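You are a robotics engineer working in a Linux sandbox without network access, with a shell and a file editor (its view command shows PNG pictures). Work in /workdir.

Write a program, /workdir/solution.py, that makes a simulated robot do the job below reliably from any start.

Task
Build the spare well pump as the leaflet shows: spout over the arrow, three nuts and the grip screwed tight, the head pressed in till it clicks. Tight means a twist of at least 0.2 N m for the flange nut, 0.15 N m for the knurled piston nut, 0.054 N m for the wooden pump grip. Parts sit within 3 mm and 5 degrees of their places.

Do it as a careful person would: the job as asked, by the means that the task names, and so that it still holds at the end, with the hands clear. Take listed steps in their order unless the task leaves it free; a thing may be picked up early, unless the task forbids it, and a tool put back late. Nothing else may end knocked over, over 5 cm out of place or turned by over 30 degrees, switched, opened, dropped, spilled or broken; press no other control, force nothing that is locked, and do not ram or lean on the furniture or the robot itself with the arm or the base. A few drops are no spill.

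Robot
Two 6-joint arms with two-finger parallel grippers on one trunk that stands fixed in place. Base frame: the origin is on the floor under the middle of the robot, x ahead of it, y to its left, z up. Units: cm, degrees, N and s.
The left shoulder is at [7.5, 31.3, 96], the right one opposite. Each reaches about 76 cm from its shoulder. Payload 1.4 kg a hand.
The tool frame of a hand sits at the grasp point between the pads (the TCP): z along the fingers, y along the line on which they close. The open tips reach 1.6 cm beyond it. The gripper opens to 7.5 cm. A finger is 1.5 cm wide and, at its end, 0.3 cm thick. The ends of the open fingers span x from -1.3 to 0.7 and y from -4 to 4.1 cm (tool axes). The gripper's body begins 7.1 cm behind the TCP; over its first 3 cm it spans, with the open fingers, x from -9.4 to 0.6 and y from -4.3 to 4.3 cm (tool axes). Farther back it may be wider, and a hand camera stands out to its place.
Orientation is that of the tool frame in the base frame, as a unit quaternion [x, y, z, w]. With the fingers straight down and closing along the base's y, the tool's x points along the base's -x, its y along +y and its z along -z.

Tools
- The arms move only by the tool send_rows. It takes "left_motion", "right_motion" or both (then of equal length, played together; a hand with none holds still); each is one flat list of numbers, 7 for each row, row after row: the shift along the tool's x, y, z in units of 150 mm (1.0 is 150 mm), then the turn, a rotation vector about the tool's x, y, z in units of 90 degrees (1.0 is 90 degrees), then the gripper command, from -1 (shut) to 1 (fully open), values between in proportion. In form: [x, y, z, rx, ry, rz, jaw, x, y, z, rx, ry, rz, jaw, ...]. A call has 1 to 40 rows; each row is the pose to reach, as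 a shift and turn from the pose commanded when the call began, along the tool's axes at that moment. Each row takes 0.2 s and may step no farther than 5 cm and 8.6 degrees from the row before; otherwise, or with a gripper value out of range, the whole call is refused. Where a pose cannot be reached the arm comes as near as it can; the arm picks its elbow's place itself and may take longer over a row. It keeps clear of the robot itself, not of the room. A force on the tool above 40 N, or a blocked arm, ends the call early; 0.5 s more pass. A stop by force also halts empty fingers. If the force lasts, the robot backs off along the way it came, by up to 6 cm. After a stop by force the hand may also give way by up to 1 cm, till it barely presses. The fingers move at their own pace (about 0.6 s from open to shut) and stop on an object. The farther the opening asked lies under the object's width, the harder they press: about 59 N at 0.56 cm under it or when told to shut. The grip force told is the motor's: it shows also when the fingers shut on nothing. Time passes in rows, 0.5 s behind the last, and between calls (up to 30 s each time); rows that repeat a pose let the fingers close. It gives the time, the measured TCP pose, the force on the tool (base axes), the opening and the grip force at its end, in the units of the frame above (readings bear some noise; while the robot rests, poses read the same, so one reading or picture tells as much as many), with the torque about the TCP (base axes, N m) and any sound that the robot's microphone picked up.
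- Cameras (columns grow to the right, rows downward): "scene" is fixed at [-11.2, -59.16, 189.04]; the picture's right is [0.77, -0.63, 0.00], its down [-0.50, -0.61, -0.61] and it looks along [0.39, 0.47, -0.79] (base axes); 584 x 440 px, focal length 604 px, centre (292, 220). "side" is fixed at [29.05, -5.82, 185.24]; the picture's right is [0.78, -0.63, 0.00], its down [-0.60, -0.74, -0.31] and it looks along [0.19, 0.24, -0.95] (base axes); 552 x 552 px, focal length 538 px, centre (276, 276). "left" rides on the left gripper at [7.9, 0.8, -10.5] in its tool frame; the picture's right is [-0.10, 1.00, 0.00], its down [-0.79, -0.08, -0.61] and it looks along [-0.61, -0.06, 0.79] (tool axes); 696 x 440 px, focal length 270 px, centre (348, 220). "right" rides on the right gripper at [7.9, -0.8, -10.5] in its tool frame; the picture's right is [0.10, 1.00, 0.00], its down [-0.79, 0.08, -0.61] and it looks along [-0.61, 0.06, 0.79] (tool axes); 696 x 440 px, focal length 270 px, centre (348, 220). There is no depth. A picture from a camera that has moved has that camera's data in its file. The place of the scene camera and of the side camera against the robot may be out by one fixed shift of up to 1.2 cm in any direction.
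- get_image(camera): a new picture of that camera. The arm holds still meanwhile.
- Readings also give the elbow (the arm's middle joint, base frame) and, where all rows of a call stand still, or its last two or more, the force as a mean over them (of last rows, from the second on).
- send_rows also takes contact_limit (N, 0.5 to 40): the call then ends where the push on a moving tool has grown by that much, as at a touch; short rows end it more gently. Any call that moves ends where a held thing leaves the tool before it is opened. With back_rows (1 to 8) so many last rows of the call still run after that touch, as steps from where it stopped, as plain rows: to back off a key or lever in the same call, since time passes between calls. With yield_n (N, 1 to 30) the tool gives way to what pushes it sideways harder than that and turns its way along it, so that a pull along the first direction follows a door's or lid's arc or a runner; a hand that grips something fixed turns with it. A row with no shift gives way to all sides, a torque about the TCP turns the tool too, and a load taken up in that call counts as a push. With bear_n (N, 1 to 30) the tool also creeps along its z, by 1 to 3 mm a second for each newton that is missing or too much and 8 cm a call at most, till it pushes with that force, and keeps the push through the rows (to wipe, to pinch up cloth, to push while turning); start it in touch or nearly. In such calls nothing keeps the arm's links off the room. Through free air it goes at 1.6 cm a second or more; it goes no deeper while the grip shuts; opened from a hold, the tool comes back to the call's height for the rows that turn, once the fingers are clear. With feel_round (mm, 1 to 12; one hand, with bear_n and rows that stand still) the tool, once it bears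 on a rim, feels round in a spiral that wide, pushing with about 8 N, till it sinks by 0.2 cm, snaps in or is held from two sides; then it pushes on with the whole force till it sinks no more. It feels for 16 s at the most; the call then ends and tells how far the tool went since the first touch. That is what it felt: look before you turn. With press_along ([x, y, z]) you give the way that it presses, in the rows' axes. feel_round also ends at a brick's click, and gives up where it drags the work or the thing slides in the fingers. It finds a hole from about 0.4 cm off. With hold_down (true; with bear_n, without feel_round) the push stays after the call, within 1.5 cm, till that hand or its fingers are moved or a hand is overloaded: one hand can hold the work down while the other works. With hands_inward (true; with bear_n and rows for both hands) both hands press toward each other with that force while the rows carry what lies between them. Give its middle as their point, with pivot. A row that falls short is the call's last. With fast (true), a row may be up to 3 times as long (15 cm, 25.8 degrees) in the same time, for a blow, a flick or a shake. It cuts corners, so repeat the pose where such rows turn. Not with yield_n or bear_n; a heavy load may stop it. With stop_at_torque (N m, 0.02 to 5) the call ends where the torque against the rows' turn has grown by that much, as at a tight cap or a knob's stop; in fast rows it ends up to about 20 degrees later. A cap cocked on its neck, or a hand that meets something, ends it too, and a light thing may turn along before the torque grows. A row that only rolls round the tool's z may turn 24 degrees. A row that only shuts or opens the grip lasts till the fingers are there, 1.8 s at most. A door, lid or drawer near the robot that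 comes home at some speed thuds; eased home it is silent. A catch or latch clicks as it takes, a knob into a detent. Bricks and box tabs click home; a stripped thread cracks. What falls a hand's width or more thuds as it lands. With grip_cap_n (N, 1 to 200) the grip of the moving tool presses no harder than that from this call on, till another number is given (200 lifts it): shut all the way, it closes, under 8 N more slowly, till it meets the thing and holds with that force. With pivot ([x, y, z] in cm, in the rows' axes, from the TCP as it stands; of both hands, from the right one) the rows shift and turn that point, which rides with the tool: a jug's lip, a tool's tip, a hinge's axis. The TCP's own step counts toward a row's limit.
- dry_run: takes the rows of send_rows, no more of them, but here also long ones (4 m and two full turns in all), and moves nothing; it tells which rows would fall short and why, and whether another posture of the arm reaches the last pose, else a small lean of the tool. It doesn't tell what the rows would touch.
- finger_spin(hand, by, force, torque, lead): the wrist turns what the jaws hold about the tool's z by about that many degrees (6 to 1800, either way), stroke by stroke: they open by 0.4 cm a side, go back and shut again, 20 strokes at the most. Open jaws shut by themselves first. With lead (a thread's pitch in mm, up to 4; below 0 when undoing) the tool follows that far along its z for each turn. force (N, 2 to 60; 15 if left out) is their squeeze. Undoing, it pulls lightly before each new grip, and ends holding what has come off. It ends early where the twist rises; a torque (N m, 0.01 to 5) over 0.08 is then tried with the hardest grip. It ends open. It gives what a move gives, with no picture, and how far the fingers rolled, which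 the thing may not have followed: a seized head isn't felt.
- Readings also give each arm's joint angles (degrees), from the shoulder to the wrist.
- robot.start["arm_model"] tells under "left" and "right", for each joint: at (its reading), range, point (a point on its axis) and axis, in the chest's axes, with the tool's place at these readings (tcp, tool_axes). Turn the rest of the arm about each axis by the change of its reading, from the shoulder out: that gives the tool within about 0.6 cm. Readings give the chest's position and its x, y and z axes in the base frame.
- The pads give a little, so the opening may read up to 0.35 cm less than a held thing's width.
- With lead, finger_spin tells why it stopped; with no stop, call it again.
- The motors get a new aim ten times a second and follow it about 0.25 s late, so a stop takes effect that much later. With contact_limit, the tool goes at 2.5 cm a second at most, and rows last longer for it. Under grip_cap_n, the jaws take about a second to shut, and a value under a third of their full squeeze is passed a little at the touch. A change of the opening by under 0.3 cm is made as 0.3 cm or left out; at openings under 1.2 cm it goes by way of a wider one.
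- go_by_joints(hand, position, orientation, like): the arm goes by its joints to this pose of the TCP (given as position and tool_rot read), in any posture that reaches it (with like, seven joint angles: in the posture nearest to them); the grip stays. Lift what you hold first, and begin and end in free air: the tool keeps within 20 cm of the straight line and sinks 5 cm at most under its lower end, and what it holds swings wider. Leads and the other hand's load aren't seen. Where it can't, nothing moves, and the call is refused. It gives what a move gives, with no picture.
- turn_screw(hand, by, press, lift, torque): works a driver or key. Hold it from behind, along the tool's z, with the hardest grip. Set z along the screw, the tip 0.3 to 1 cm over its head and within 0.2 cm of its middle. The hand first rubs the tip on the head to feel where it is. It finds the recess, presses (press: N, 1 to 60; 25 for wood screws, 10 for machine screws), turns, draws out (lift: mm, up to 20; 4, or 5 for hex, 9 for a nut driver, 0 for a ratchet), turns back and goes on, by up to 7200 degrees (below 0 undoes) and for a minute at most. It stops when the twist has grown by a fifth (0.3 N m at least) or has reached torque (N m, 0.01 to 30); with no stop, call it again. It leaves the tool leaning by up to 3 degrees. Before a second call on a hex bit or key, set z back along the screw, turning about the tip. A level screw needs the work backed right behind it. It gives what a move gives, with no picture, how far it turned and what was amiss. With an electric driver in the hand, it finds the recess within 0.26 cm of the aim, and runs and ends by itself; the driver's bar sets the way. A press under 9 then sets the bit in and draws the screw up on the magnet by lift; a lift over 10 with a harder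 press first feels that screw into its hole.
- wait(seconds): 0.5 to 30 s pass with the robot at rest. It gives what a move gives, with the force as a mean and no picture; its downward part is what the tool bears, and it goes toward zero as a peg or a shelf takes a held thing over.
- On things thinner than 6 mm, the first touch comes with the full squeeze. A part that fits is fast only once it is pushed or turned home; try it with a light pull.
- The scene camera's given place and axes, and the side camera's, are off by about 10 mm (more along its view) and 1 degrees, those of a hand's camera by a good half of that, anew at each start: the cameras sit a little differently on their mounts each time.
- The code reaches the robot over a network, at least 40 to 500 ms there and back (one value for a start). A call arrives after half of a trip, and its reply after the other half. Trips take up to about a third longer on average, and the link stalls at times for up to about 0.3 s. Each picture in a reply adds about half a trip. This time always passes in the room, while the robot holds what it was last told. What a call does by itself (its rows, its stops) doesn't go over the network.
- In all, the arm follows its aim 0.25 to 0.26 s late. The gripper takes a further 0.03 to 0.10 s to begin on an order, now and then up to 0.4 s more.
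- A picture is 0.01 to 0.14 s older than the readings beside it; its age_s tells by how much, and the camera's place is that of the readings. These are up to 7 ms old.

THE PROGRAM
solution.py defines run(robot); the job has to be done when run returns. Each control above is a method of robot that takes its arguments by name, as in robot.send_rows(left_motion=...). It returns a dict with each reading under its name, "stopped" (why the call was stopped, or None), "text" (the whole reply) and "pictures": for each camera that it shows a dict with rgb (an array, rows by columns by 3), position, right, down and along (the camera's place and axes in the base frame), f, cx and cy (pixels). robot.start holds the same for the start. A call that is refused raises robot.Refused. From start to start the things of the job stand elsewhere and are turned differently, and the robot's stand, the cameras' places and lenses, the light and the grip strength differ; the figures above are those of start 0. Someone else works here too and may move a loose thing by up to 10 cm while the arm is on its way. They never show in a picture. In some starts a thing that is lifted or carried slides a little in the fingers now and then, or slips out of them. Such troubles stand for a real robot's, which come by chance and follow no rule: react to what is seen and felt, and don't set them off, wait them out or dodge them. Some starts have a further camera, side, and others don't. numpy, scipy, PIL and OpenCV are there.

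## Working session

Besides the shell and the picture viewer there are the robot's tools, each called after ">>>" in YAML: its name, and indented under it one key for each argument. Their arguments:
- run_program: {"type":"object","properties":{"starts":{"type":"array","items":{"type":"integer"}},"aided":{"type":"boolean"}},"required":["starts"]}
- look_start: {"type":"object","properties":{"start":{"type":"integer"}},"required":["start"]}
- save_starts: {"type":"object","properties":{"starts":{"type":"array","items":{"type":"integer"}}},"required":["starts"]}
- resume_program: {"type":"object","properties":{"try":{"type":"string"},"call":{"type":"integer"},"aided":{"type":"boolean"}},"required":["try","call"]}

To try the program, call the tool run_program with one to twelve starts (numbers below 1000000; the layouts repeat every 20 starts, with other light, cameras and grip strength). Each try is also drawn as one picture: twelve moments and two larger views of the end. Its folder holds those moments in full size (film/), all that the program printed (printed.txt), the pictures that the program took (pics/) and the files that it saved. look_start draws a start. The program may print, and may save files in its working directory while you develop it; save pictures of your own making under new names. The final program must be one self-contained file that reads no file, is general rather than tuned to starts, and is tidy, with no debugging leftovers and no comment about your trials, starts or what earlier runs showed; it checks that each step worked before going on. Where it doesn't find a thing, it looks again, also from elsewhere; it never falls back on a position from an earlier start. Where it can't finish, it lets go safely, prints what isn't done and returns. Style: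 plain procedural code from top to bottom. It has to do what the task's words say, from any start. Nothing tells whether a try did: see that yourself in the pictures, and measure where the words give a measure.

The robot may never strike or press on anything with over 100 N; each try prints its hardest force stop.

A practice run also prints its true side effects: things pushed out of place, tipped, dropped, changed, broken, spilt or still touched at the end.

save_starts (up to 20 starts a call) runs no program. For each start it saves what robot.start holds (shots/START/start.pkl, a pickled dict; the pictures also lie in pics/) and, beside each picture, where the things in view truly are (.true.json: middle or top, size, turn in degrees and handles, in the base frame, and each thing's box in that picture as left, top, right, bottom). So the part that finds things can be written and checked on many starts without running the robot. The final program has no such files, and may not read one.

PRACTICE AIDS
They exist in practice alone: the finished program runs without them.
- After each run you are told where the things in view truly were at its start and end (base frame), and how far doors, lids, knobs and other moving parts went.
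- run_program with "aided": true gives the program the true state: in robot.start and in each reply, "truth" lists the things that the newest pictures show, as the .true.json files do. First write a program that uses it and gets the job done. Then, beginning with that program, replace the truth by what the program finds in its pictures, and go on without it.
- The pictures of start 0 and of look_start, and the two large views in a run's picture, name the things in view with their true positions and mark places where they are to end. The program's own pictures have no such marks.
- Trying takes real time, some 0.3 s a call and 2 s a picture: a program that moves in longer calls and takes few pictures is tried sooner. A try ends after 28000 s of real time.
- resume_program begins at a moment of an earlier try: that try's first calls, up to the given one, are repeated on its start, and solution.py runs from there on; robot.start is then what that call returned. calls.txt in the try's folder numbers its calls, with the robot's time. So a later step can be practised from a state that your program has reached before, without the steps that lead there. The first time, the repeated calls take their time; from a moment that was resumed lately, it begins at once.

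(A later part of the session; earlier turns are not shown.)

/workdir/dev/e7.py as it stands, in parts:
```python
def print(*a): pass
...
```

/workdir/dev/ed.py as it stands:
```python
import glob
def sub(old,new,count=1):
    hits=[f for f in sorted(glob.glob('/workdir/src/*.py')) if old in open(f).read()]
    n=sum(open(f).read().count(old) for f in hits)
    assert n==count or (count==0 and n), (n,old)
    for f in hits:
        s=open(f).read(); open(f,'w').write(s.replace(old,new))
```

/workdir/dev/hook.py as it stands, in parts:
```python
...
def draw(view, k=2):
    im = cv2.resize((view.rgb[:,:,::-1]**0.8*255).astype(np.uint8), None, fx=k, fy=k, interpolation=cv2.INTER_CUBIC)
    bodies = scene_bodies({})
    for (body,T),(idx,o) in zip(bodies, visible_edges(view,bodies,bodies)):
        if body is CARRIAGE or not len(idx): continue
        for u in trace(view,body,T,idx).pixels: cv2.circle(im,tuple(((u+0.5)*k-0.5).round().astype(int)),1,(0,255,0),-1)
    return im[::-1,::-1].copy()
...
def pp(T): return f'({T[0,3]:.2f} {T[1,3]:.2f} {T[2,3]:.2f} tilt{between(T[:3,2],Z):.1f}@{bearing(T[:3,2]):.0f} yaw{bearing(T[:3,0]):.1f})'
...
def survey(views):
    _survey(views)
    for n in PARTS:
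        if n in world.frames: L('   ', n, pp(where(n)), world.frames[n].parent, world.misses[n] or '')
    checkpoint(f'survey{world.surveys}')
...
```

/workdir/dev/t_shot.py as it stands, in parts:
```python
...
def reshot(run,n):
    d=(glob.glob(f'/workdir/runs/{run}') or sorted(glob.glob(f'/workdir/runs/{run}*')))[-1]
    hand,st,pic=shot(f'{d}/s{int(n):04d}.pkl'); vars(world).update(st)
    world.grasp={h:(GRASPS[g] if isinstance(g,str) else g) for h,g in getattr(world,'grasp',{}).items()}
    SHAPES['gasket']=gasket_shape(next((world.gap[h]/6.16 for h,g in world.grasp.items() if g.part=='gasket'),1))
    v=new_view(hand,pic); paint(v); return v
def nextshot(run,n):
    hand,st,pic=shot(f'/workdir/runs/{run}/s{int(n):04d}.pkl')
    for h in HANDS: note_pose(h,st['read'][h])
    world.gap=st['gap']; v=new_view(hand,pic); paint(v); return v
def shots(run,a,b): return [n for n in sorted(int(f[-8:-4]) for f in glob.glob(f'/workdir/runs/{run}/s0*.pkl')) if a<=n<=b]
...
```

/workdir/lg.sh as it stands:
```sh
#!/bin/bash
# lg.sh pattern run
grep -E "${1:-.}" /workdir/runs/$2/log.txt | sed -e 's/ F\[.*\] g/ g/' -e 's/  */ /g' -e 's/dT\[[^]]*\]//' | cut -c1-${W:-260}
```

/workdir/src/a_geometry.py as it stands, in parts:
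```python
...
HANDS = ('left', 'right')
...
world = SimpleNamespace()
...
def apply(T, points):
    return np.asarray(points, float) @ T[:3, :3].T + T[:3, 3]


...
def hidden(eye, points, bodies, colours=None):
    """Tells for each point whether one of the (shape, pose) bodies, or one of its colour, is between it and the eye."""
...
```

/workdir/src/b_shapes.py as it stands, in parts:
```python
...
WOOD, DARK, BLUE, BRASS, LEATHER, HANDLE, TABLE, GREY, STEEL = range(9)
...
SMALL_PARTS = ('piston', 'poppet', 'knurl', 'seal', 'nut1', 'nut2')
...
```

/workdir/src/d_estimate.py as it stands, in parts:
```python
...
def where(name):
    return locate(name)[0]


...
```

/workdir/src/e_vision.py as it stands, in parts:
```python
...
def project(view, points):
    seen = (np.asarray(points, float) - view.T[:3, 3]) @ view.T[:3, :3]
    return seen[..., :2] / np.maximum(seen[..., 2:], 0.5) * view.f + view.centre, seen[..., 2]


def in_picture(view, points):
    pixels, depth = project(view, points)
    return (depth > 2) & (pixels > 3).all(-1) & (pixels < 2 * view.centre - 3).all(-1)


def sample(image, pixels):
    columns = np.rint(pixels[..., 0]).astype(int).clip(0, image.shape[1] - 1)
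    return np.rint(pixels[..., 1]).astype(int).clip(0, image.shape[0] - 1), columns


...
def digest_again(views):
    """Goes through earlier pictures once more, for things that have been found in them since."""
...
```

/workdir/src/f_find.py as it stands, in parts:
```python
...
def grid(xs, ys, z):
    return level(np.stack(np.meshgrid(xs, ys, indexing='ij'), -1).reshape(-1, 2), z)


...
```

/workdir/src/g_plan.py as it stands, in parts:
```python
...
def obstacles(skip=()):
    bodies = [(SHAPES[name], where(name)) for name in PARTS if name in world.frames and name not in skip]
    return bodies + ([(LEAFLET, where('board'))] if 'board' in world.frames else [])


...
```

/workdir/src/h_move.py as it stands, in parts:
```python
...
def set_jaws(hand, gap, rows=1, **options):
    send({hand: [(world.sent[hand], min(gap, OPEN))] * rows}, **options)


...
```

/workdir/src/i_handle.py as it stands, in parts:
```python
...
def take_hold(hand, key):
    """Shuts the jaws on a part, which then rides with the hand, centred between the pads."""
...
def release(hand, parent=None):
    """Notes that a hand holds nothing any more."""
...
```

```bash
cd /workdir; W=190 ./lg.sh "." 056_start119 | grep -v "^    [a-z]* (" | sed -n '76,104p'; grep -h "grip_cap_n': 7}" runs/*/log.txt | sed -e 's/lag.* g/ g/' | cut -c1-120; grep -h "grip_cap_n': 15}" runs/05*/log.txt | sed -e 's/lag.* g/ g/' | cut -c1-120 | head -5
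```

```text
== survey2 call 412 t 696 real 1316
>>>> put the piston in
>> reach right shank (54.23 -41.07 74.15 h-85.8 p20.0 r0.0)
>> park left
#413 t702 r n12 (54.04 -39.71 78.00 h-85.9 p19.9 r-0.1) lag[-0.09 0.03 0.1 ] [ 0.1 0.1 -0.1] g2.6/0.1 
#414 look r  pist:535/93 righ:111/54 |
>> expect piston 535/0.93/0.53
#415 t704 r n2 (54.28 -40.39 75.62 h-86.0 p20.1 r-1.4) lag[0.04 0.11 0.07] [-0.1 -0.3 -0.1] g2.6/0.2 
#416 look r  pist:618/88 righ:111/35/t82! |
#417 t705 r n1 (54.47 -41.24 74.17 h-85.8 p20.1 r-1.9) lag[0.12 0.08 0.05] [-0. -0.2 0.1] g2.6/0.0 
#418 t706 r n1 (54.45 -41.35 74.16 h-86.0 p20.1 r-1.9) lag[ 0.14 -0. 0.04] [-0.1 -0.2 -0. ] g2.6/0.0 
#419 t709 r n3 (54.41 -41.37 74.13 h-85.9 p20.1 r-2.3) lag[ 0.1 -0.02 0.02] [0. 0.2 0.1] g0.78/5.0 {'grip_cap_n': 7} 
#420 t714 r n20 (53.52 -29.58 87.00 h-86.1 p20.6 r-2.4) lag[ 0.02 -0.27 -0.25] [-0.4 0.2 -0.1] g0.79/5.5 
#421 look r  boar:560/100 pist:507/90 righ:198/47/t97! | piston d[-0.35 -1.31 -0.15] off[ 2.32 -34.06 -13.47] tilt6.2
>> expect piston 507/0.90/0.95
>> set_down right piston
>> park left
#422 t719 r n13 (63.66 -24.35 86.22 h14.6 p27.0 r-1.1) lag[-0.35 -0.12 -0.15] [-0.1 0.7 -0.5] g0.79/5.3 
#423 look r  boar:432/100 head:151/100 foot:69/97 knur:244/100 pist:499/94 righ:198/46/t80! | piston d[ 0.22 0.07 -0.12] off[ 14.1 -29.29 -14.34] tilt1.1
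#424 t720 r n1 (63.56 -24.45 84.91 h15.0 p26.1 r-1.1) lag[-0.36 -0.2 -0.14] [-0.2 0.9 -0. ] g0.79/4.7 
#425 t722 r n1 (63.56 -24.36 84.74 h15.1 p26.1 r-1.0) lag[-0.35 -0.17 -0.21] [-0.1 0.8 0.1] g0.79/5.2 
#426 t723 r n3 (63.57 -24.30 84.11 h15.1 p26.2 r-1.0) lag[-0.34 -0.11 -0.19] [-0.1 0.7 0.1] g0.79/5.0 
#427 t725 r n2 (63.52 -24.37 84.06 h15.1 p26.1 r-1.0) lag[-0.39 -0.18 -0.24] [-0.1 0.8 0.1] g2.58/0.2 {'grip_cap_n': 200} 
#428 t727 r n2 (61.85 -24.76 87.58 h14.9 p26.5 r-1.1) lag[ 0.04 0.01 -0.08] [-0. -0.4 -0.3] g2.58/0.1 
>> lay piston (64.34 -24.24 73.16 tilt0.0@0 yaw101.8)
>> watch right
#429 t728 r n3 (57.06 -25.62 82.55 h9.8 p49.9 r-0.1) lag[ 0.07 -0.08 0.17] [-0.1 0.1 -0.2] g7.49/0.0 
#430 look r  boar:336/97 head:726/98 foot:126/67 knur:204/95 pist:472/97 seal:193/91 righ:250/98 |
>> expect piston 472/0.97/0.96
#350 t504 r n3 (48.48 -53.19 74.71 h-90.3 p9.9 r-0.3)  g0.74/30.3 {'grip_cap_n': 7}  
#352 t508 r n3 (48.47 -53.21 74.70 h-90.3 p10.0 r-0.4)  g0.74/27.7 {'grip_cap_n': 7}  
#354 t511 r n3 (48.45 -53.22 74.69 h-90.3 p10.0 r-0.2)  g0.74/27.9 {'grip_cap_n': 7}  
#356 t515 r n3 (48.40 -53.18 74.60 h-90.3 p9.9 r-0.5)  g0.78/7.6 {'grip_cap_n': 7}  
#380 t643 r n3 (54.22 -41.18 73.89 h-86.4 p20.4 r0.0)  g0.75/42.3 {'grip_cap_n': 7}  
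#382 t647 r n3 (54.23 -41.28 73.93 h-86.4 p20.5 r0.1)  g0.75/29.5 {'grip_cap_n': 7}  
#384 t651 r n3 (54.23 -41.27 73.93 h-86.4 p20.5 r0.1)  g0.75/29.4 {'grip_cap_n': 7}  
#386 t655 r n3 (54.23 -41.27 73.94 h-86.4 p20.4 r0.0)  g0.75/29.1 {'grip_cap_n': 7}  
#388 t659 r n3 (54.20 -41.27 73.92 h-86.4 p20.4 r-0.0)  g0.76/29.9 {'grip_cap_n': 7}  
#419 t709 r n3 (54.41 -41.37 74.13 h-85.9 p20.1 r-2.3)  g0.78/5.0 {'grip_cap_n': 7}  
#1374 t1999 r n3 (62.17 -24.30 75.28 h23.6 p36.9 r0.4)  g4.19/13.3 {'grip_cap_n': 15}  
#555 t781 r n3 (34.65 -30.17 75.19 h80.2 p30.1 r-9.6)  g4.28/13.8 {'grip_cap_n': 15}  
#516 t752 r n3 (68.85 -26.16 74.68 h-22.3 p43.0 r27.6)  g4.25/15.0 {'grip_cap_n': 15}  
#407 t580 r n3 (37.04 -37.55 75.39 h42.5 p42.8 r7.1)  g4.21/12.5 {'grip_cap_n': 15}  
#68 t116 r n3 (62.34 -7.82 75.44 h-6.0 p45.1 r0.1)  g4.25/14.0 {'grip_cap_n': 15}  
```

```bash
cd /workdir/dev; PYTHONPATH=. python - <<'E'
from ed import sub
sub("""    for _ in range(5):
        take_hold(hand, 'shank')
        if world.reply[hand + '_grip_force'] < 13:
            break
        set_jaws(hand, release(hand).opening, 2)
""","""    for attempt in range(1, 13):
        take_hold(hand, 'shank')
        if world.reply[hand + '_grip_force'] < 13:
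            break
        set_jaws(hand, release(hand).opening + 0.37 * attempt % 0.6, 2)
""",1)
E
cd ..; W=220 ./lg.sh "look|>> lay|>> search \['|== |nut1 \(|nut2 \(" 054_start103 | sed -n '/== s2/,/== survey3/p' | grep -E "nut|==|foot:[0-9]*/[0-9]*/t" | sed -e 's/| .*//' | cut -c1-190 | tail -40
```

```text
== s2 call 153 t 206 real 324
#158 look l  boar:326/100 head:130/89 barr:1077/88 foot:548/96 pist:197/91 nut2:267/100 left:233/100 |
#160 look l  boar:303/98 head:134/87 barr:1133/67 foot:466/96 nut2:328/86 left:233/100 pist:194/85/t10! |
#165 look l  boar:261/100 head:149/91 barr:1240/85 pist:220/88 left:153/100 foot:418/83/t3! 
#169 look r  boar:331/97 barr:581/87 foot:837/86 popp:133/96 nut2:81/82 righ:267/100 
#170 look l  boar:468/97 barr:1204/86 grip:112/92 foot:99/86 knur:183/99 left:156/97 pist:79/65/t26! nut1:129/43/t61! 
#177 look r  boar:332/97 barr:644/95 foot:803/94 popp:135/97 nut2:78/84 righ:267/100 
#178 look l  boar:554/99 barr:1193/85 grip:111/85 foot:127/100 seal:66/77 knur:184/99 left:156/90 nut1:130/33/t56! 
#187 look r  boar:333/100 barr:639/96 foot:788/94 popp:136/98 nut2:78/86 righ:267/100 
#188 look l  boar:547/99 barr:1187/84 grip:110/84 foot:120/97 seal:63/99 knur:181/99 left:156/89 nut1:130/36/t60! 
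#194 look r  boar:333/97 barr:638/97 foot:814/92 popp:136/96 nut2:78/84 righ:267/100 
#195 look l  boar:547/97 barr:1200/86 grip:111/88 foot:115/97 seal:66/98 knur:182/99 left:156/91 nut1:131/34/t57! 
#197 look r  boar:333/97 barr:665/92 foot:712/93 popp:100/94 nut2:77/87 righ:267/100 
#198 look l  boar:534/100 barr:1208/82 grip:114/84 foot:153/100 seal:66/100 knur:181/99 left:153/89 head:89/49/t40! nut1:132/31/t61! 
#202 look r  boar:333/97 barr:767/93 foot:767/88 nut2:78/88 righ:267/98 |
#203 look l  boar:516/100 head:201/87 barr:1030/82 grip:107/89 foot:228/93 pist:146/90 knur:171/100 left:233/94 nut1:123/38/t64! |
== s3 call 203 t 256 real 403
>> search ['nut1']
>> lay nut1 (77.82 16.33 72.00 tilt0.0@0 yaw0.0)
 nut1 (78.03 16.13 72.01 tilt0.0@149 yaw-0.2) None 
 nut2 (52.28 19.03 73.24 tilt0.1@-34 yaw33.0) None 
== survey2 call 226 t 287 real 445
>> lay nut1 (52.28 19.03 73.24 tilt0.1@-34 yaw33.0)
>> lay nut2 (78.03 16.13 72.01 tilt0.0@149 yaw-0.2)
>> reach left nut1 (52.25 19.70 75.10 h-87.0 p49.9 r-0.1)
#228 look l  boar:430/98 barr:97/97 foot:429/83 nut1:213/98 left:163/98 nut2:169/43/t57! |
#230 look l  boar:355/89 barr:91/95 foot:346/83 nut1:245/98 left:145/100 nut2:60/23/t41! |
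#236 look l  boar:435/89 foot:524/92 nut1:210/91 left:165/100 pist:129/75/t6! 
#241 look r  boar:569/99 barr:1057/93 foot:501/90 righ:267/100 
#242 look l  boar:534/100 barr:779/91 foot:1024/89 knur:95/80 nut1:200/90 left:199/100 nut2:187/39/t65! 
#249 look r  boar:578/95 barr:1052/95 foot:483/91 righ:267/100 
#250 look l  boar:502/87 barr:653/84 foot:1179/92 knur:81/69 nut1:201/91 left:199/97 nut2:181/47/t62! 
#252 look r  boar:583/94 barr:1044/95 foot:464/92 righ:267/100 
#253 look l  boar:489/68 barr:643/83 foot:1279/92 knur:80/93 nut1:196/86 nut2:182/49/t65! left:199/97 
== s4 call 257 t 324 real 506
>> search ['nut2']
>> lay nut2 (43.08 10.22 73.20 tilt0.0@0 yaw0.0)
 nut1 (50.33 9.99 78.68 tilt0.8@-10 yaw63.4) foot 
 nut2 (42.85 10.26 73.27 tilt0.0@160 yaw-0.6) None 
== survey3 call 280 t 359 real 550
```

```bash
cd /workdir; sed -n 1,183p src/f_find.py; ls runs/054_start103/ | grep -E "^s02[012]"
```

```text
# ---------------------------------------------------------------- finding things by their colours

# Against the board's colour, in logarithms: mean and spread of red/green, blue/green and green; correlation; weight.
PALETTE = ((WOOD, 0.00, 0.00, -0.05, 0.029, 0.038, 0.30, -0.26, 4.0),
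           (TABLE, 0.12, -0.06, -0.49, 0.038, 0.054, 0.30, -0.48, 3.0),
           (DARK, -0.02, 0.08, -1.30, 0.053, 0.096, 0.45, -0.63, 0.14),
           (DARK, -0.12, 0.23, -1.00, 0.037, 0.039, 0.48, -0.29, 0.85),
           (BLUE, -0.24, 0.46, -0.92, 0.106, 0.114, 0.45, -0.85, 0.12),
           (BLUE, -0.54, 0.68, -0.85, 0.160, 0.090, 0.45, -0.85, 0.84),
           (BRASS, 0.22, -0.88, -0.79, 0.084, 0.431, 0.40, -0.77, 0.49),
           (BRASS, 0.13, -0.70, -0.49, 0.049, 0.182, 0.40, -0.57, 0.35),
           (BRASS, -0.02, -0.27, 0.09, 0.071, 0.277, 0.30, -0.69, 0.12),
           (LEATHER, 0.31, -0.17, -1.12, 0.101, 0.109, 0.42, -0.61, 1.0),
           (HANDLE, 0.26, -0.23, -0.73, 0.060, 0.111, 0.35, -0.71, 1.0),
           (STEEL, -0.09, 0.18, 0.10, 0.040, 0.050, 0.20, -0.40, 1.0))
# For each part: its main colour, a point deep inside that colour, and the radius of its base.
MARKS = {'foot': (DARK, (4, 7, 1.4), 6.0), 'gasket': (DARK, (0, 3.8, 0.15), 4.0), 'barrel': (BLUE, (0, 0, 4), 3.0),
         'poppet': (BRASS, (0, 0, 1.7), 0.9), 'nut1': (DARK, (0, 0, 0.8), 0.8), 'nut2': (DARK, (0, 0, 0.8), 0.8),
         'piston': (BRASS, (0, 0, 0.7), 2.05), 'seal': (LEATHER, (0, 0, 0.7), 2.15), 'knurl': (BRASS, (0, 0, 1.3), 1.2),
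         'head': (BLUE, (0, 0, 0.8), 2.1), 'grip': (HANDLE, (0, 0, 2.77), 1.0)}


def grid(xs, ys, z):
    return level(np.stack(np.meshgrid(xs, ys, indexing='ij'), -1).reshape(-1, 2), z)


def paint(view):
    """Gives each pixel its chances of being of each colour, with the board's wood as the reference."""
    if 'board' in world.frames:
        points, band = apply(where('board'), grid(np.arange(-14, 15), np.arange(-40, 41), 0)), (40, 90)
    else:
        points, band = grid(np.arange(32, 70), np.arange(-30, 45), BOARD_TOP), (60, 90)
    points = points[in_picture(view, points)]
    points = points[~hidden(view.T[:3, 3], points, view.hands + obstacles())]
    logs = np.log(view.rgb + 0.02)
    logs = np.stack([logs[..., 0] - logs[..., 1], logs[..., 2] - logs[..., 1], logs[..., 1]], -1)
    if len(points) > 40:
        wood = logs[sample(logs, project(view, points)[0])]
        low, high = np.percentile(wood[:, 2], band)
        wood = np.median(wood[(wood[:, 2] >= low) & (wood[:, 2] <= high)], 0)
        if view.hand not in world.wood or norm((wood - world.wood[view.hand])[:2]) < 0.08:
            world.wood[view.hand] = wood
    logs -= world.wood.get(view.hand, np.float32((0.15, -0.3, -0.3)))
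    view.colours = np.zeros(logs.shape[:2] + (9,), np.float32)
    view.colours[..., STEEL] = 0.02
    for colour, *mean, red, blue, green, link, weight in PALETTE:
        r, b, g = np.moveaxis((logs - np.float32(mean)) / np.float32((red, blue, green)), -1, 0)
        away = ((r * r - 2 * link * r * b + b * b) / (1 - link ** 2) + g * g).clip(max=60)
        view.colours[..., colour] += np.exp(-0.5 * away) * (weight / (15.75 * red * blue * green * (1 - link ** 2) ** 0.5))
    view.colours /= view.colours.sum(-1, keepdims=True)
    view.colours[..., GREY] = view.colours[..., DARK] + view.colours[..., STEEL]


def uncovered(view, bodies):
    """A picture that is 0 where the bodies are and 1 elsewhere."""
    free = np.ones(view.rgb.shape[:2], np.uint8)
    for body, T in bodies:
        for solid in body.solids:
            pixels, depth = project(view, apply(T, solid.corners))
            if depth.max() > 2 and solid.colour not in (WOOD, STEEL):
                cv2.fillConvexPoly(free, cv2.convexHull(np.rint(pixels).astype(np.int32)), 0)
    free = cv2.erode(free, np.ones((3, 3)))
    free[[0, -1]] = free[:, [0, -1]] = 0
    return free.astype(np.float32)


def find_board(view):
    xs, ys = np.arange(15.0, 95), np.arange(-70.0, 85)
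    pixels = sample(view.rgb, project(view, grid(xs, ys, BOARD_TOP))[0])
    plan = ((2 * view.colours[..., WOOD] - 1) * uncovered(view, view.hands))[pixels].reshape(len(xs), len(ys))
    best = (300, None)
    for angle in range(-24, 25, 4):
        cells = apply(turn(Z, -angle), grid(np.arange(-25, 26), np.arange(-46, 47), 0))
        pattern = ((np.abs(cells[:, 0]) < 16) & (np.abs(cells[:, 1]) < 42)).reshape(51, 93).astype(np.float32)
        _, score, _, (j, i) = cv2.minMaxLoc(cv2.matchTemplate(plan, pattern, cv2.TM_CCORR))
        if score > best[0]:
            best = (score, shift(xs[i + 25], ys[j + 46], BOARD_TOP) @ turn(Z, angle))
    if best[1] is not None:
        set_frame('board', None, best[1], (3, 3, 0.01, 0.02, 0.02, 3))
    return best[1] is not None


def inside_board(points):
    """How far points lie inside the board's edge, seen from above."""
    local = apply(inverse(where('board')), points)
    return np.minimum(16 - np.abs(local[..., 0]), 42 - np.abs(local[..., 1]))


def ground(points):
    return np.where(inside_board(points) > 0, BOARD_TOP, TABLE_TOP) if 'board' in world.frames else BOARD_TOP


def rests(name):
    """The ways a part may lie on a level top: the turn of each, and the height of its origin over the top."""
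    headings = 24 if name in ('foot', 'gasket', 'barrel', 'grip') else 1
    ways = [(turn(Z, 360 * i / headings), 0.8 if name == 'gasket' else 0.0) for i in range(headings)]
    if name == 'knurl':
        ways += [(turn(Z, heading) @ turn(Y, 90), 1.2) for heading in range(0, 180, 20)]
    if name == 'piston':
        ways += [(turn(Z, heading) @ turn(Y, 96), 2.05) for heading in range(0, 360, 6)]
    if name == 'seal':
        ways += [(turn(Z, bearing(where('board')[:3, 0]) + heading) @ turn(Y, 28), 1.0) for heading in range(0, 360, 90)]
    return ways


def stable(name, way, spots):
    """Tells at which spots a part can rest in this way: the seal leans outward over the board's edge, and only there."""
    inside = inside_board(spots)
    if name != 'seal':
        return np.ones(len(spots), bool)
    if way[2, 2] > 0.99:
        return (inside > 0) | (inside < -1.9)
    return (inside < 0) & (inside > -2.4) & (inside_board(spots + way[:3, 2]) < inside - 0.3)


def match(body, T, moves, masked_views, slack):
    """For each move of a shape, how well its colours begin at its outline, give or take some slack."""
    total, count = np.zeros(len(moves)), np.full(len(moves), 4.0)
    for view, mask in masked_views:
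        index, outline = facing_edges(view, body, T)
        index = index[outline & (body.colour[index] != STEEL)]
        edge, eye = trace(view, body, T, index[::len(index) // 70 + 1]), view.T[:3, 3]
        outward = unit(edge.rows[:, :3]) * (slack + 1.6 * edge.depth / view.f)[:, None]
        outer = ~hidden(eye, eye + 2 * (edge.points + outward - eye), [(body, T)])
        inside, outside = (sample(mask, project(view, (edge.points + side * outward)[outer] + moves[:, None])[0])
                           for side in (-1, 1))
        seen, colours = mask[inside] * mask[outside], (edge.colour[outer],)
        total += ((view.colours[inside + colours] - view.colours[outside + colours]) * seen).sum(1)
        count += seen.sum(1)
    return total / count


def find_lens(hand, views):
    """Finds roughly how a camera sits on its mount, from where its own fingers show."""
    axes = LENS[hand][:3, :3]
    moves = np.vstack([grid(*[np.arange(-1.8, 1.8, 0.12)] * 2, depth) for depth in np.arange(-2.4, 2.5, 0.4)])
    scores = -0.01 * ((moves / (0.5, 0.5, 0.8)) ** 2).sum(1)
    for view in views:
        for side, finger in FINGERS.items():
            scores += match(finger, view.tool @ shift(y=side * view.gap[hand] / 2), moves @ (view.tool[:3, :3] @ axes).T,
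                            [(view, uncovered(view, []))], 0.03)
    rows = (where(hand)[:3, :3] @ axes).T @ point_rows(hand, where(hand)[:3, 3], hand + ' lens')
    learn(rows, moves[scores.argmax()], (0.07, 0.07, 0.3))


def scan(name, views, masks):
    """Likely poses of a part on the board or the table, as (score, pose), by the match of its outline."""
    colour, core, base = MARKS[name]
    spacing = 0.8 if base >= 3 else 0.35
    spots = apply(where('board'), grid(np.arange(-22, 24, spacing), np.arange(-60, 60, spacing), 0))
    spots = spots[inside_board(spots) > (-2 if base >= 3 else -20)]
    found, heights = [], {}
    for way, lift in rests(name):
        heights.setdefault(round(lift + apply(way, core)[2], 1), []).append(way @ shift(*-np.array(core)))
    for height, ways in heights.items():
        spots[:, 2] = ground(spots) + height
        body = DISC if name == 'piston' and ways[0][2, 2] > 0.5 else SHAPES[name]
        pixels = [sample(view.rgb, project(view, spots)[0]) for view in views]
        seen = np.array([mask[p] for mask, p in zip(masks, pixels)])
        votes = sum(view.colours[p + (colour,)] * s for view, p, s in zip(views, pixels, seen)) / (seen.sum(0) + 0.3)
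        left = np.nonzero(votes > 0.4)[0]
        for _ in range(20):
            if not len(left):
                break
            near = norm(spots[left] - spots[left[votes[left].argmax()]]) < 3 + base
            group, left = left[near], left[~near]
            middle = spots[group].mean(0)
            order = np.argsort([norm(view.T[:3, 3] - middle) / (s[group].mean() + 0.01) for view, s in zip(views, seen)])
            best = [(views[i], masks[i]) for i in order[:3]]
            for way in ways if len(group) * spacing ** 2 > 0.15 * base ** 2 else ():
                scores = match(body, shift(*middle) @ way, spots[group] - middle, best, 0.5 * spacing - 0.1)
                scores -= ~stable(name, way, spots[group])
                found.append((scores.max(), shift(*spots[group[scores.argmax()]]) @ way, body, best))
    found.sort(key=lambda entry: -entry[0])
    moves, finer = spacing * grid(np.linspace(-1, 1, 7), np.linspace(-1, 1, 7), 0), []
    for _, T, body, best in found[:8]:
        for angle in np.arange(-6, 7, 1.5) if norm(apply(T, body.at - core)[:, :2] - T[:2, 3]).max() > 4 else (0,):
            turned = turn(Z, angle, apply(T, core)) @ T
            scores = match(body, turned, moves, best, 0.08) - ~stable(name, T, apply(T, core) + moves)
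            finer.append((scores.max(), shift(*moves[scores.argmax()]) @ turned))
    return finer

s0202.pkl
s0203.pkl
s0209.pkl
s0211.pkl
s0213.pkl
s0216.pkl
s0219.pkl
s0221.pkl
s0223.pkl
s0225.pkl
s0228.pkl
```

```bash
cd /workdir/dev; cat > /tmp/t3.py <<'E'
exec(open('/workdir/dev/t_shot.py').read().split("if __name__")[0])
run='054_start103'; ns=shots(run,204,226)
v0=reshot(run,ns[0]); V=[v0]+[nextshot(run,n) for n in ns[1:]]
world.done=[]; print(pp(where('nut1')), world.misses)
_scan=scan
def scan(name,views,masks):
    r=_scan(name,views,masks)
    for s,T in r: print(name,round(s,2),pp(T))
    return r
survey(V)
R=digest_again(V)
for n in SMALL_PARTS: print(n,pp(where(n)),[f'{r[n].size:.0f}/{r[n].met:.2f}/{r[n].tint:.2f}' for r in R if n in r])
cv2.imwrite('/workdir/v/a.png',np.vstack([np.hstack([draw(v,k=1) for v in V[i:i+2]]) for i in (0,2,4)]))
E
python /tmp/t3.py
```

```text
(77.87 16.82 72.03 tilt0.0@-172 yaw-0.4) Counter({'nut1': 18, 'foot': 0, 'barrel': 0, 'gasket': 0, 'head': 0, 'grip': 0, 'piston': 0, 'poppet': 0, 'knurl': 0, 'seal': 0, 'nut2': 0})
nut1 0.59 (43.19 10.38 73.20 tilt0.0@0 yaw0.0)
nut1 0.65 (77.82 16.33 72.00 tilt0.0@0 yaw0.0)
nut1 0.27 (47.45 61.38 72.00 tilt0.0@0 yaw0.0)
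nut1 0.22 (38.26 52.14 72.00 tilt0.0@0 yaw0.0)
nut1 0.2 (43.14 58.45 72.00 tilt0.0@0 yaw0.0)
nut1 0.19 (43.14 58.33 72.00 tilt0.0@0 yaw0.0)
nut1 0.14 (40.00 55.18 72.00 tilt0.0@0 yaw0.0)
nut1 0.13 (35.52 0.56 72.00 tilt0.0@0 yaw0.0)
piston (69.91 -26.64 73.16 tilt1.1@18 yaw-1.7) ['7/0.42/0.03', '59/0.78/0.98', '153/0.94/0.85', '186/0.96/0.91', '244/0.96/0.91', '13/1.00/0.03', '207/0.94/0.95']
poppet (50.08 3.41 75.27 tilt0.8@164 yaw50.0) []
knurl (46.64 -18.82 73.25 tilt0.1@50 yaw-4.2) ['57/0.91/0.89', '55/0.91/0.86', '91/0.91/0.92', '90/0.93/0.93', '78/0.82/0.54', '121/0.79/0.39', '79/0.99/0.90', '109/0.98/0.99']
seal (55.33 -40.57 72.72 tilt25.7@-86 yaw-90.2) ['33/1.00/0.92', '33/1.00/0.93', '28/0.62/0.56', '33/0.70/0.64', '112/0.86/0.90', '68/0.68/0.97', '97/0.86/0.95', '119/0.89/0.84']
nut1 (78.02 16.13 72.01 tilt0.0@147 yaw-0.4) ['41/0.72/0.77', '49/0.68/0.86', '54/0.33/0.47', '35/0.23/0.08', '35/0.24/0.36']
nut2 (52.28 19.02 73.24 tilt0.2@-28 yaw33.1) ['72/0.89/0.02', '102/0.99/0.05', '77/0.99/0.07', '117/0.98/0.04', '38/0.80/0.33', '18/0.90/0.26', '55/0.93/0.15', '82/1.00/0.48']
```

View /workdir/v/a.png

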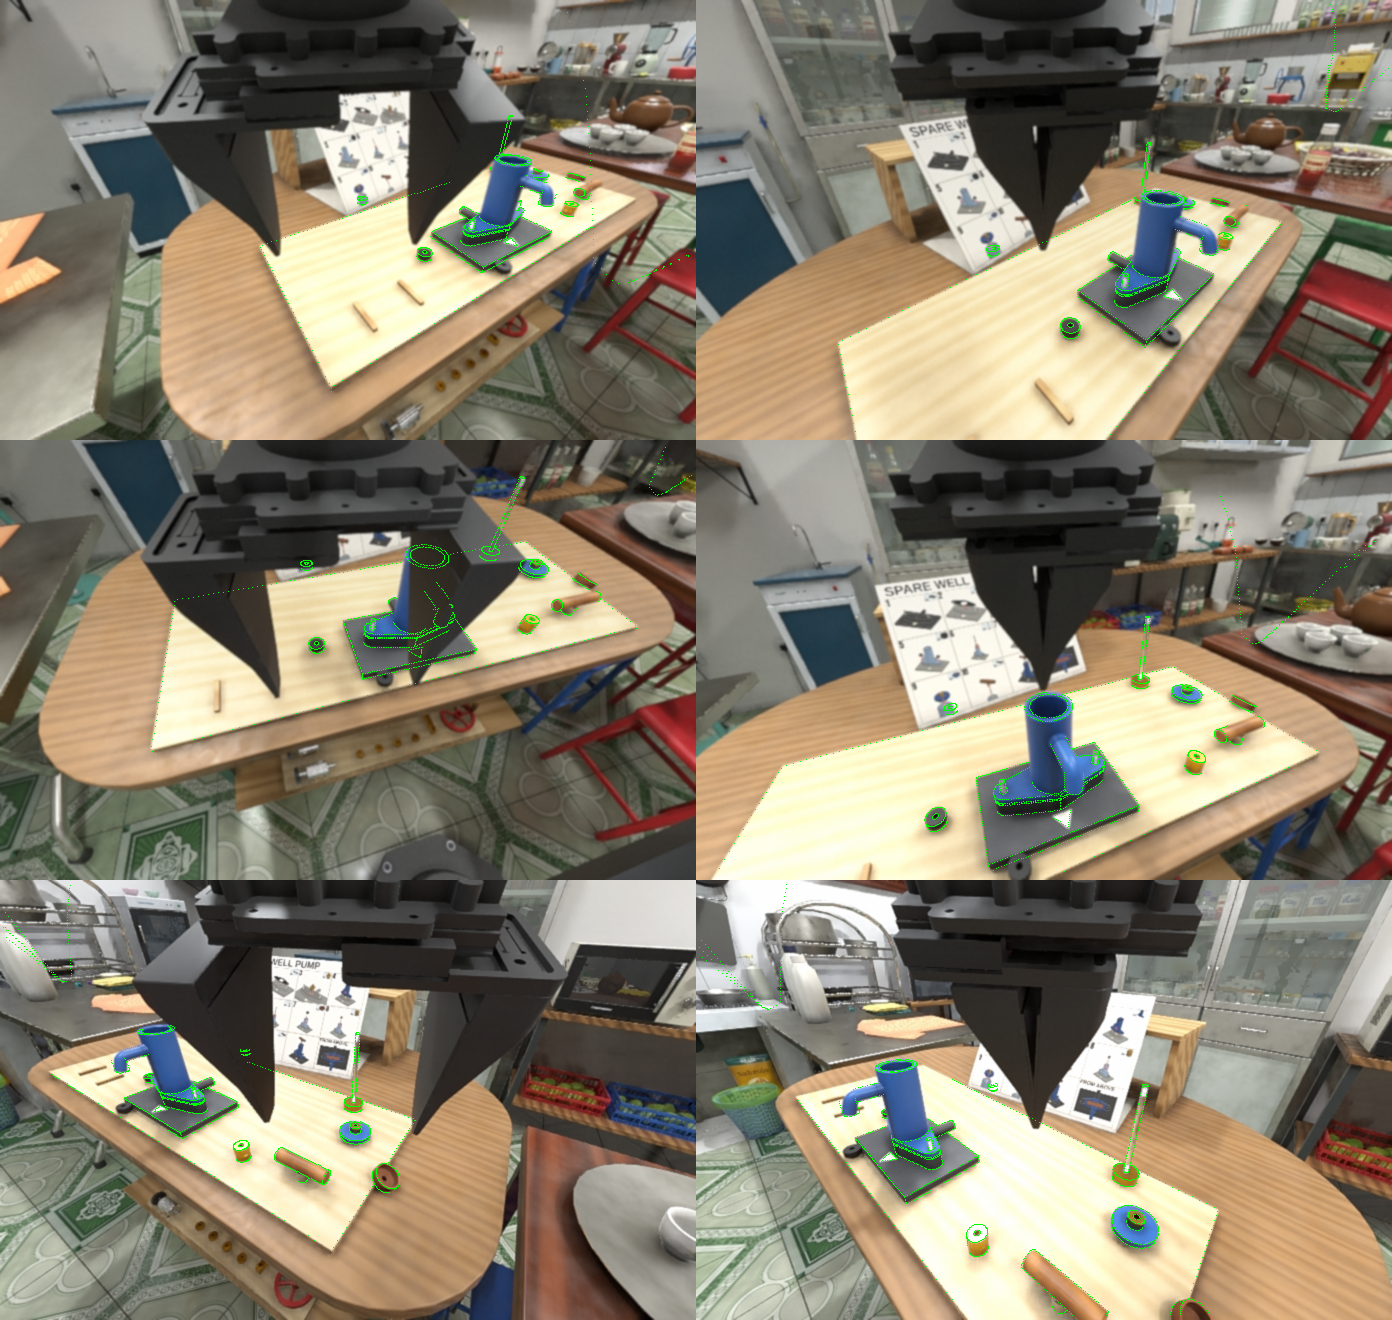

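```bash
cd /workdir; W=160 ./lg.sh ">> (lay|reach|drag|set_down)" 054_start103 | head -24; cd dev; cat > /tmp/t4.py <<'E'
exec(open('/workdir/dev/t_shot.py').read().split("if __name__")[0])
for run in sorted(os.path.basename(p) for p in glob.glob('/workdir/runs/05[1-4]_*')):
    ns=[n for n in shots(run,40,260)][::6]; out={h:[] for h in HANDS}
    for n in ns:
        try: v=reshot(run,n)
        except Exception as e: continue
        pts=apply(where('board'),grid(np.arange(-14,15),np.arange(-40,41),0)); pts=pts[in_picture(v,pts)]; pts=pts[~hidden(v.T[:3,3],pts,v.hands+obstacles())]
        f=apply(where('foot'),grid([-5,-4.5,4.5,5],[-8,-7,-6,-5,5,6,7,8],1.45)); f=f[in_picture(v,f)]; f=f[~hidden(v.T[:3,3],f,v.hands+obstacles())]
        if len(pts)<40 or len(f)<4: continue
        w=v.rgb[sample(v.rgb,project(v,pts)[0])]; d=v.rgb[sample(v.rgb,project(v,f)[0])]
        L=lambda c:(lambda l:np.array([l[0]-l[1],l[2]-l[1],l[1]]))(np.log(c+0.02))
        out[v.hand].append(np.r_[np.median(w,0),(w[:,0]>0.97).mean(),L(np.median(d,0))-world.wood[v.hand],v.colours[sample(v.rgb,project(v,f)[0])+(DARK,)].mean()])
    for h in HANDS:
        if out[h]: print(run,h[0],len(out[h]),np.median(out[h],0))
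E
python /tmp/t4.py
```

```text
>> lay head (61.40 -31.96 73.20 tilt0.0@0 yaw0.0)
>> lay barrel (62.91 31.36 73.20 tilt0.0@0 yaw180.0)
>> lay grip (48.34 -29.86 73.23 tilt0.0@0 yaw1.5)
>> lay foot (63.43 2.09 73.20 tilt0.0@0 yaw180.0)
>> lay gasket (46.91 31.43 74.05 tilt0.0@0 yaw180.0)
>> lay foot (63.22 2.21 73.23 tilt0.1@-137 yaw-179.7)
>> lay seal (55.12 -40.35 72.98 tilt28.0@-90 yaw-89.8)
>> lay piston (69.64 -26.50 73.20 tilt0.0@0 yaw0.0)
>> lay knurl (46.63 -18.66 73.20 tilt0.0@0 yaw0.0)
>> lay poppet (45.74 -1.99 73.20 tilt0.0@0 yaw0.0)
>> lay nut1 (77.52 16.69 72.00 tilt0.0@0 yaw0.0)
>> lay nut2 (53.31 1.55 73.20 tilt0.0@0 yaw0.0)
>> reach left poppet (45.09 -2.05 77.01 h0.3 p40.0 r0.0)
>> set_down left poppet
>> lay poppet (49.63 -13.30 73.20 tilt0.0@0 yaw-43.6)
>> reach left nut2 (52.43 1.48 75.07 h-0.0 p50.1 r0.1)
>> set_down left nut2
>> lay nut2 (52.22 19.21 73.19 tilt0.0@0 yaw30.3)
>> drag stud2 [-11.36 -0.19 0. ] right foot (63.34 2.19 73.21 tilt0.4@-177 yaw-179.6) guess (55.68 0.88 73.21 tilt0.4@149 yaw146.4)
>> reach right stud2 (63.00 -4.48 78.91 h10.4 p50.4 r-0.0)
>> lay foot (57.00 2.14 73.21 tilt0.4@153 yaw146.7)
>> drag stud1 [-9.92 2.75 0. ] left foot (56.41 1.58 73.20 tilt0.3@151 yaw146.3) guess (49.99 3.24 73.20 tilt0.3@-177 yaw178.6)
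>> reach left stud1 (59.85 7.28 78.96 h-43.7 p40.3 r0.1)
>> lay foot (50.56 3.20 73.22 tilt0.2@160 yaw178.4)
051_start1 l 6 [ 0.72  0.66  0.54  0.   -0.12  0.23 -0.85  0.99]
051_start1 r 6 [ 0.71  0.61  0.46  0.   -0.14  0.25 -1.13  0.99]
051_start13 l 5 [ 0.81  0.75  0.63  0.   -0.13  0.23 -0.76  1.  ]
051_start13 r 3 [ 0.69  0.62  0.51  0.   -0.13  0.22 -0.68  0.99]
051_start15 l 8 [ 0.91  0.84  0.66  0.04 -0.12  0.23 -0.87  1.  ]
051_start15 r 2 [ 0.7   0.65  0.51  0.   -0.1   0.23 -1.04  1.  ]
051_start9 l 2 [ 0.72  0.66  0.55  0.   -0.1   0.21 -0.73  1.  ]
051_start9 r 13 [ 0.82  0.72  0.58  0.   -0.12  0.25 -0.92  0.99]
052_start0 l 6 [ 0.82  0.73  0.57  0.   -0.13  0.24 -0.79  0.99]
052_start0 r 1 [ 0.82  0.71  0.54  0.   -0.12  0.24 -0.68  0.99]
052_start19 l 6 [ 0.85  0.79  0.67  0.09 -0.12  0.23 -0.78  1.  ]
052_start19 r 1 [ 0.7   0.66  0.58  0.   -0.13  0.24 -0.5   0.97]
052_start2 l 2 [ 0.83  0.74  0.57  0.   -0.1   0.23 -0.79  0.94]
052_start2 r 2 [ 0.82  0.74  0.56  0.   -0.1   0.22 -0.66  0.99]
052_start6 l 5 [ 0.87  0.72  0.53  0.   -0.1   0.2  -0.78  1.  ]
052_start6 r 3 [ 0.89  0.77  0.58  0.12 -0.12  0.23 -0.7   1.  ]
053_start0 l 7 [ 0.82  0.73  0.56  0.   -0.11  0.24 -0.84  0.99]
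053_start0 r 4 [ 0.77  0.67  0.52  0.   -0.12  0.24 -1.11  1.  ]
053_start15 l 7 [ 0.95  0.88  0.69  0.23 -0.11  0.24 -0.81  0.99]
053_start15 r 1 [ 0.62  0.57  0.46  0.   -0.12  0.22 -0.79  1.  ]
053_start19 l 3 [ 0.87  0.81  0.69  0.13 -0.12  0.22 -0.63  0.99]
053_start19 r 7 [ 0.75  0.71  0.62  0.   -0.12  0.24 -0.9   1.  ]
053_start2 l 5 [ 0.84  0.76  0.57  0.   -0.11  0.22 -0.67  0.99]
053_start2 r 3 [ 0.84  0.75  0.56  0.   -0.12  0.24 -0.81  0.99]
054_start100 l 7 [ 0.9   0.8   0.62  0.   -0.11  0.23 -0.83  0.99]
054_start100 r 2 [ 0.94  0.85  0.66  0.23 -0.12  0.23 -0.92  1.  ]
054_start103 l 6 [ 0.99  0.95  0.78  0.62 -0.06  0.18 -0.69  0.83]
054_start103 r 3 [ 1.    0.98  0.81  0.73 -0.02  0.2  -0.85  0.95]
054_start106 l 6 [ 0.91  0.81  0.64  0.09 -0.12  0.23 -0.83  1.  ]
054_start106 r 1 [ 0.88  0.8   0.63  0.12 -0.1   0.23 -1.21  1.  ]
054_start119 l 3 [ 0.91  0.84  0.68  0.12 -0.11  0.22 -0.67  1.  ]
054_start119 r 7 [ 0.87  0.8   0.64  0.   -0.12  0.23 -0.81  1.  ]
```

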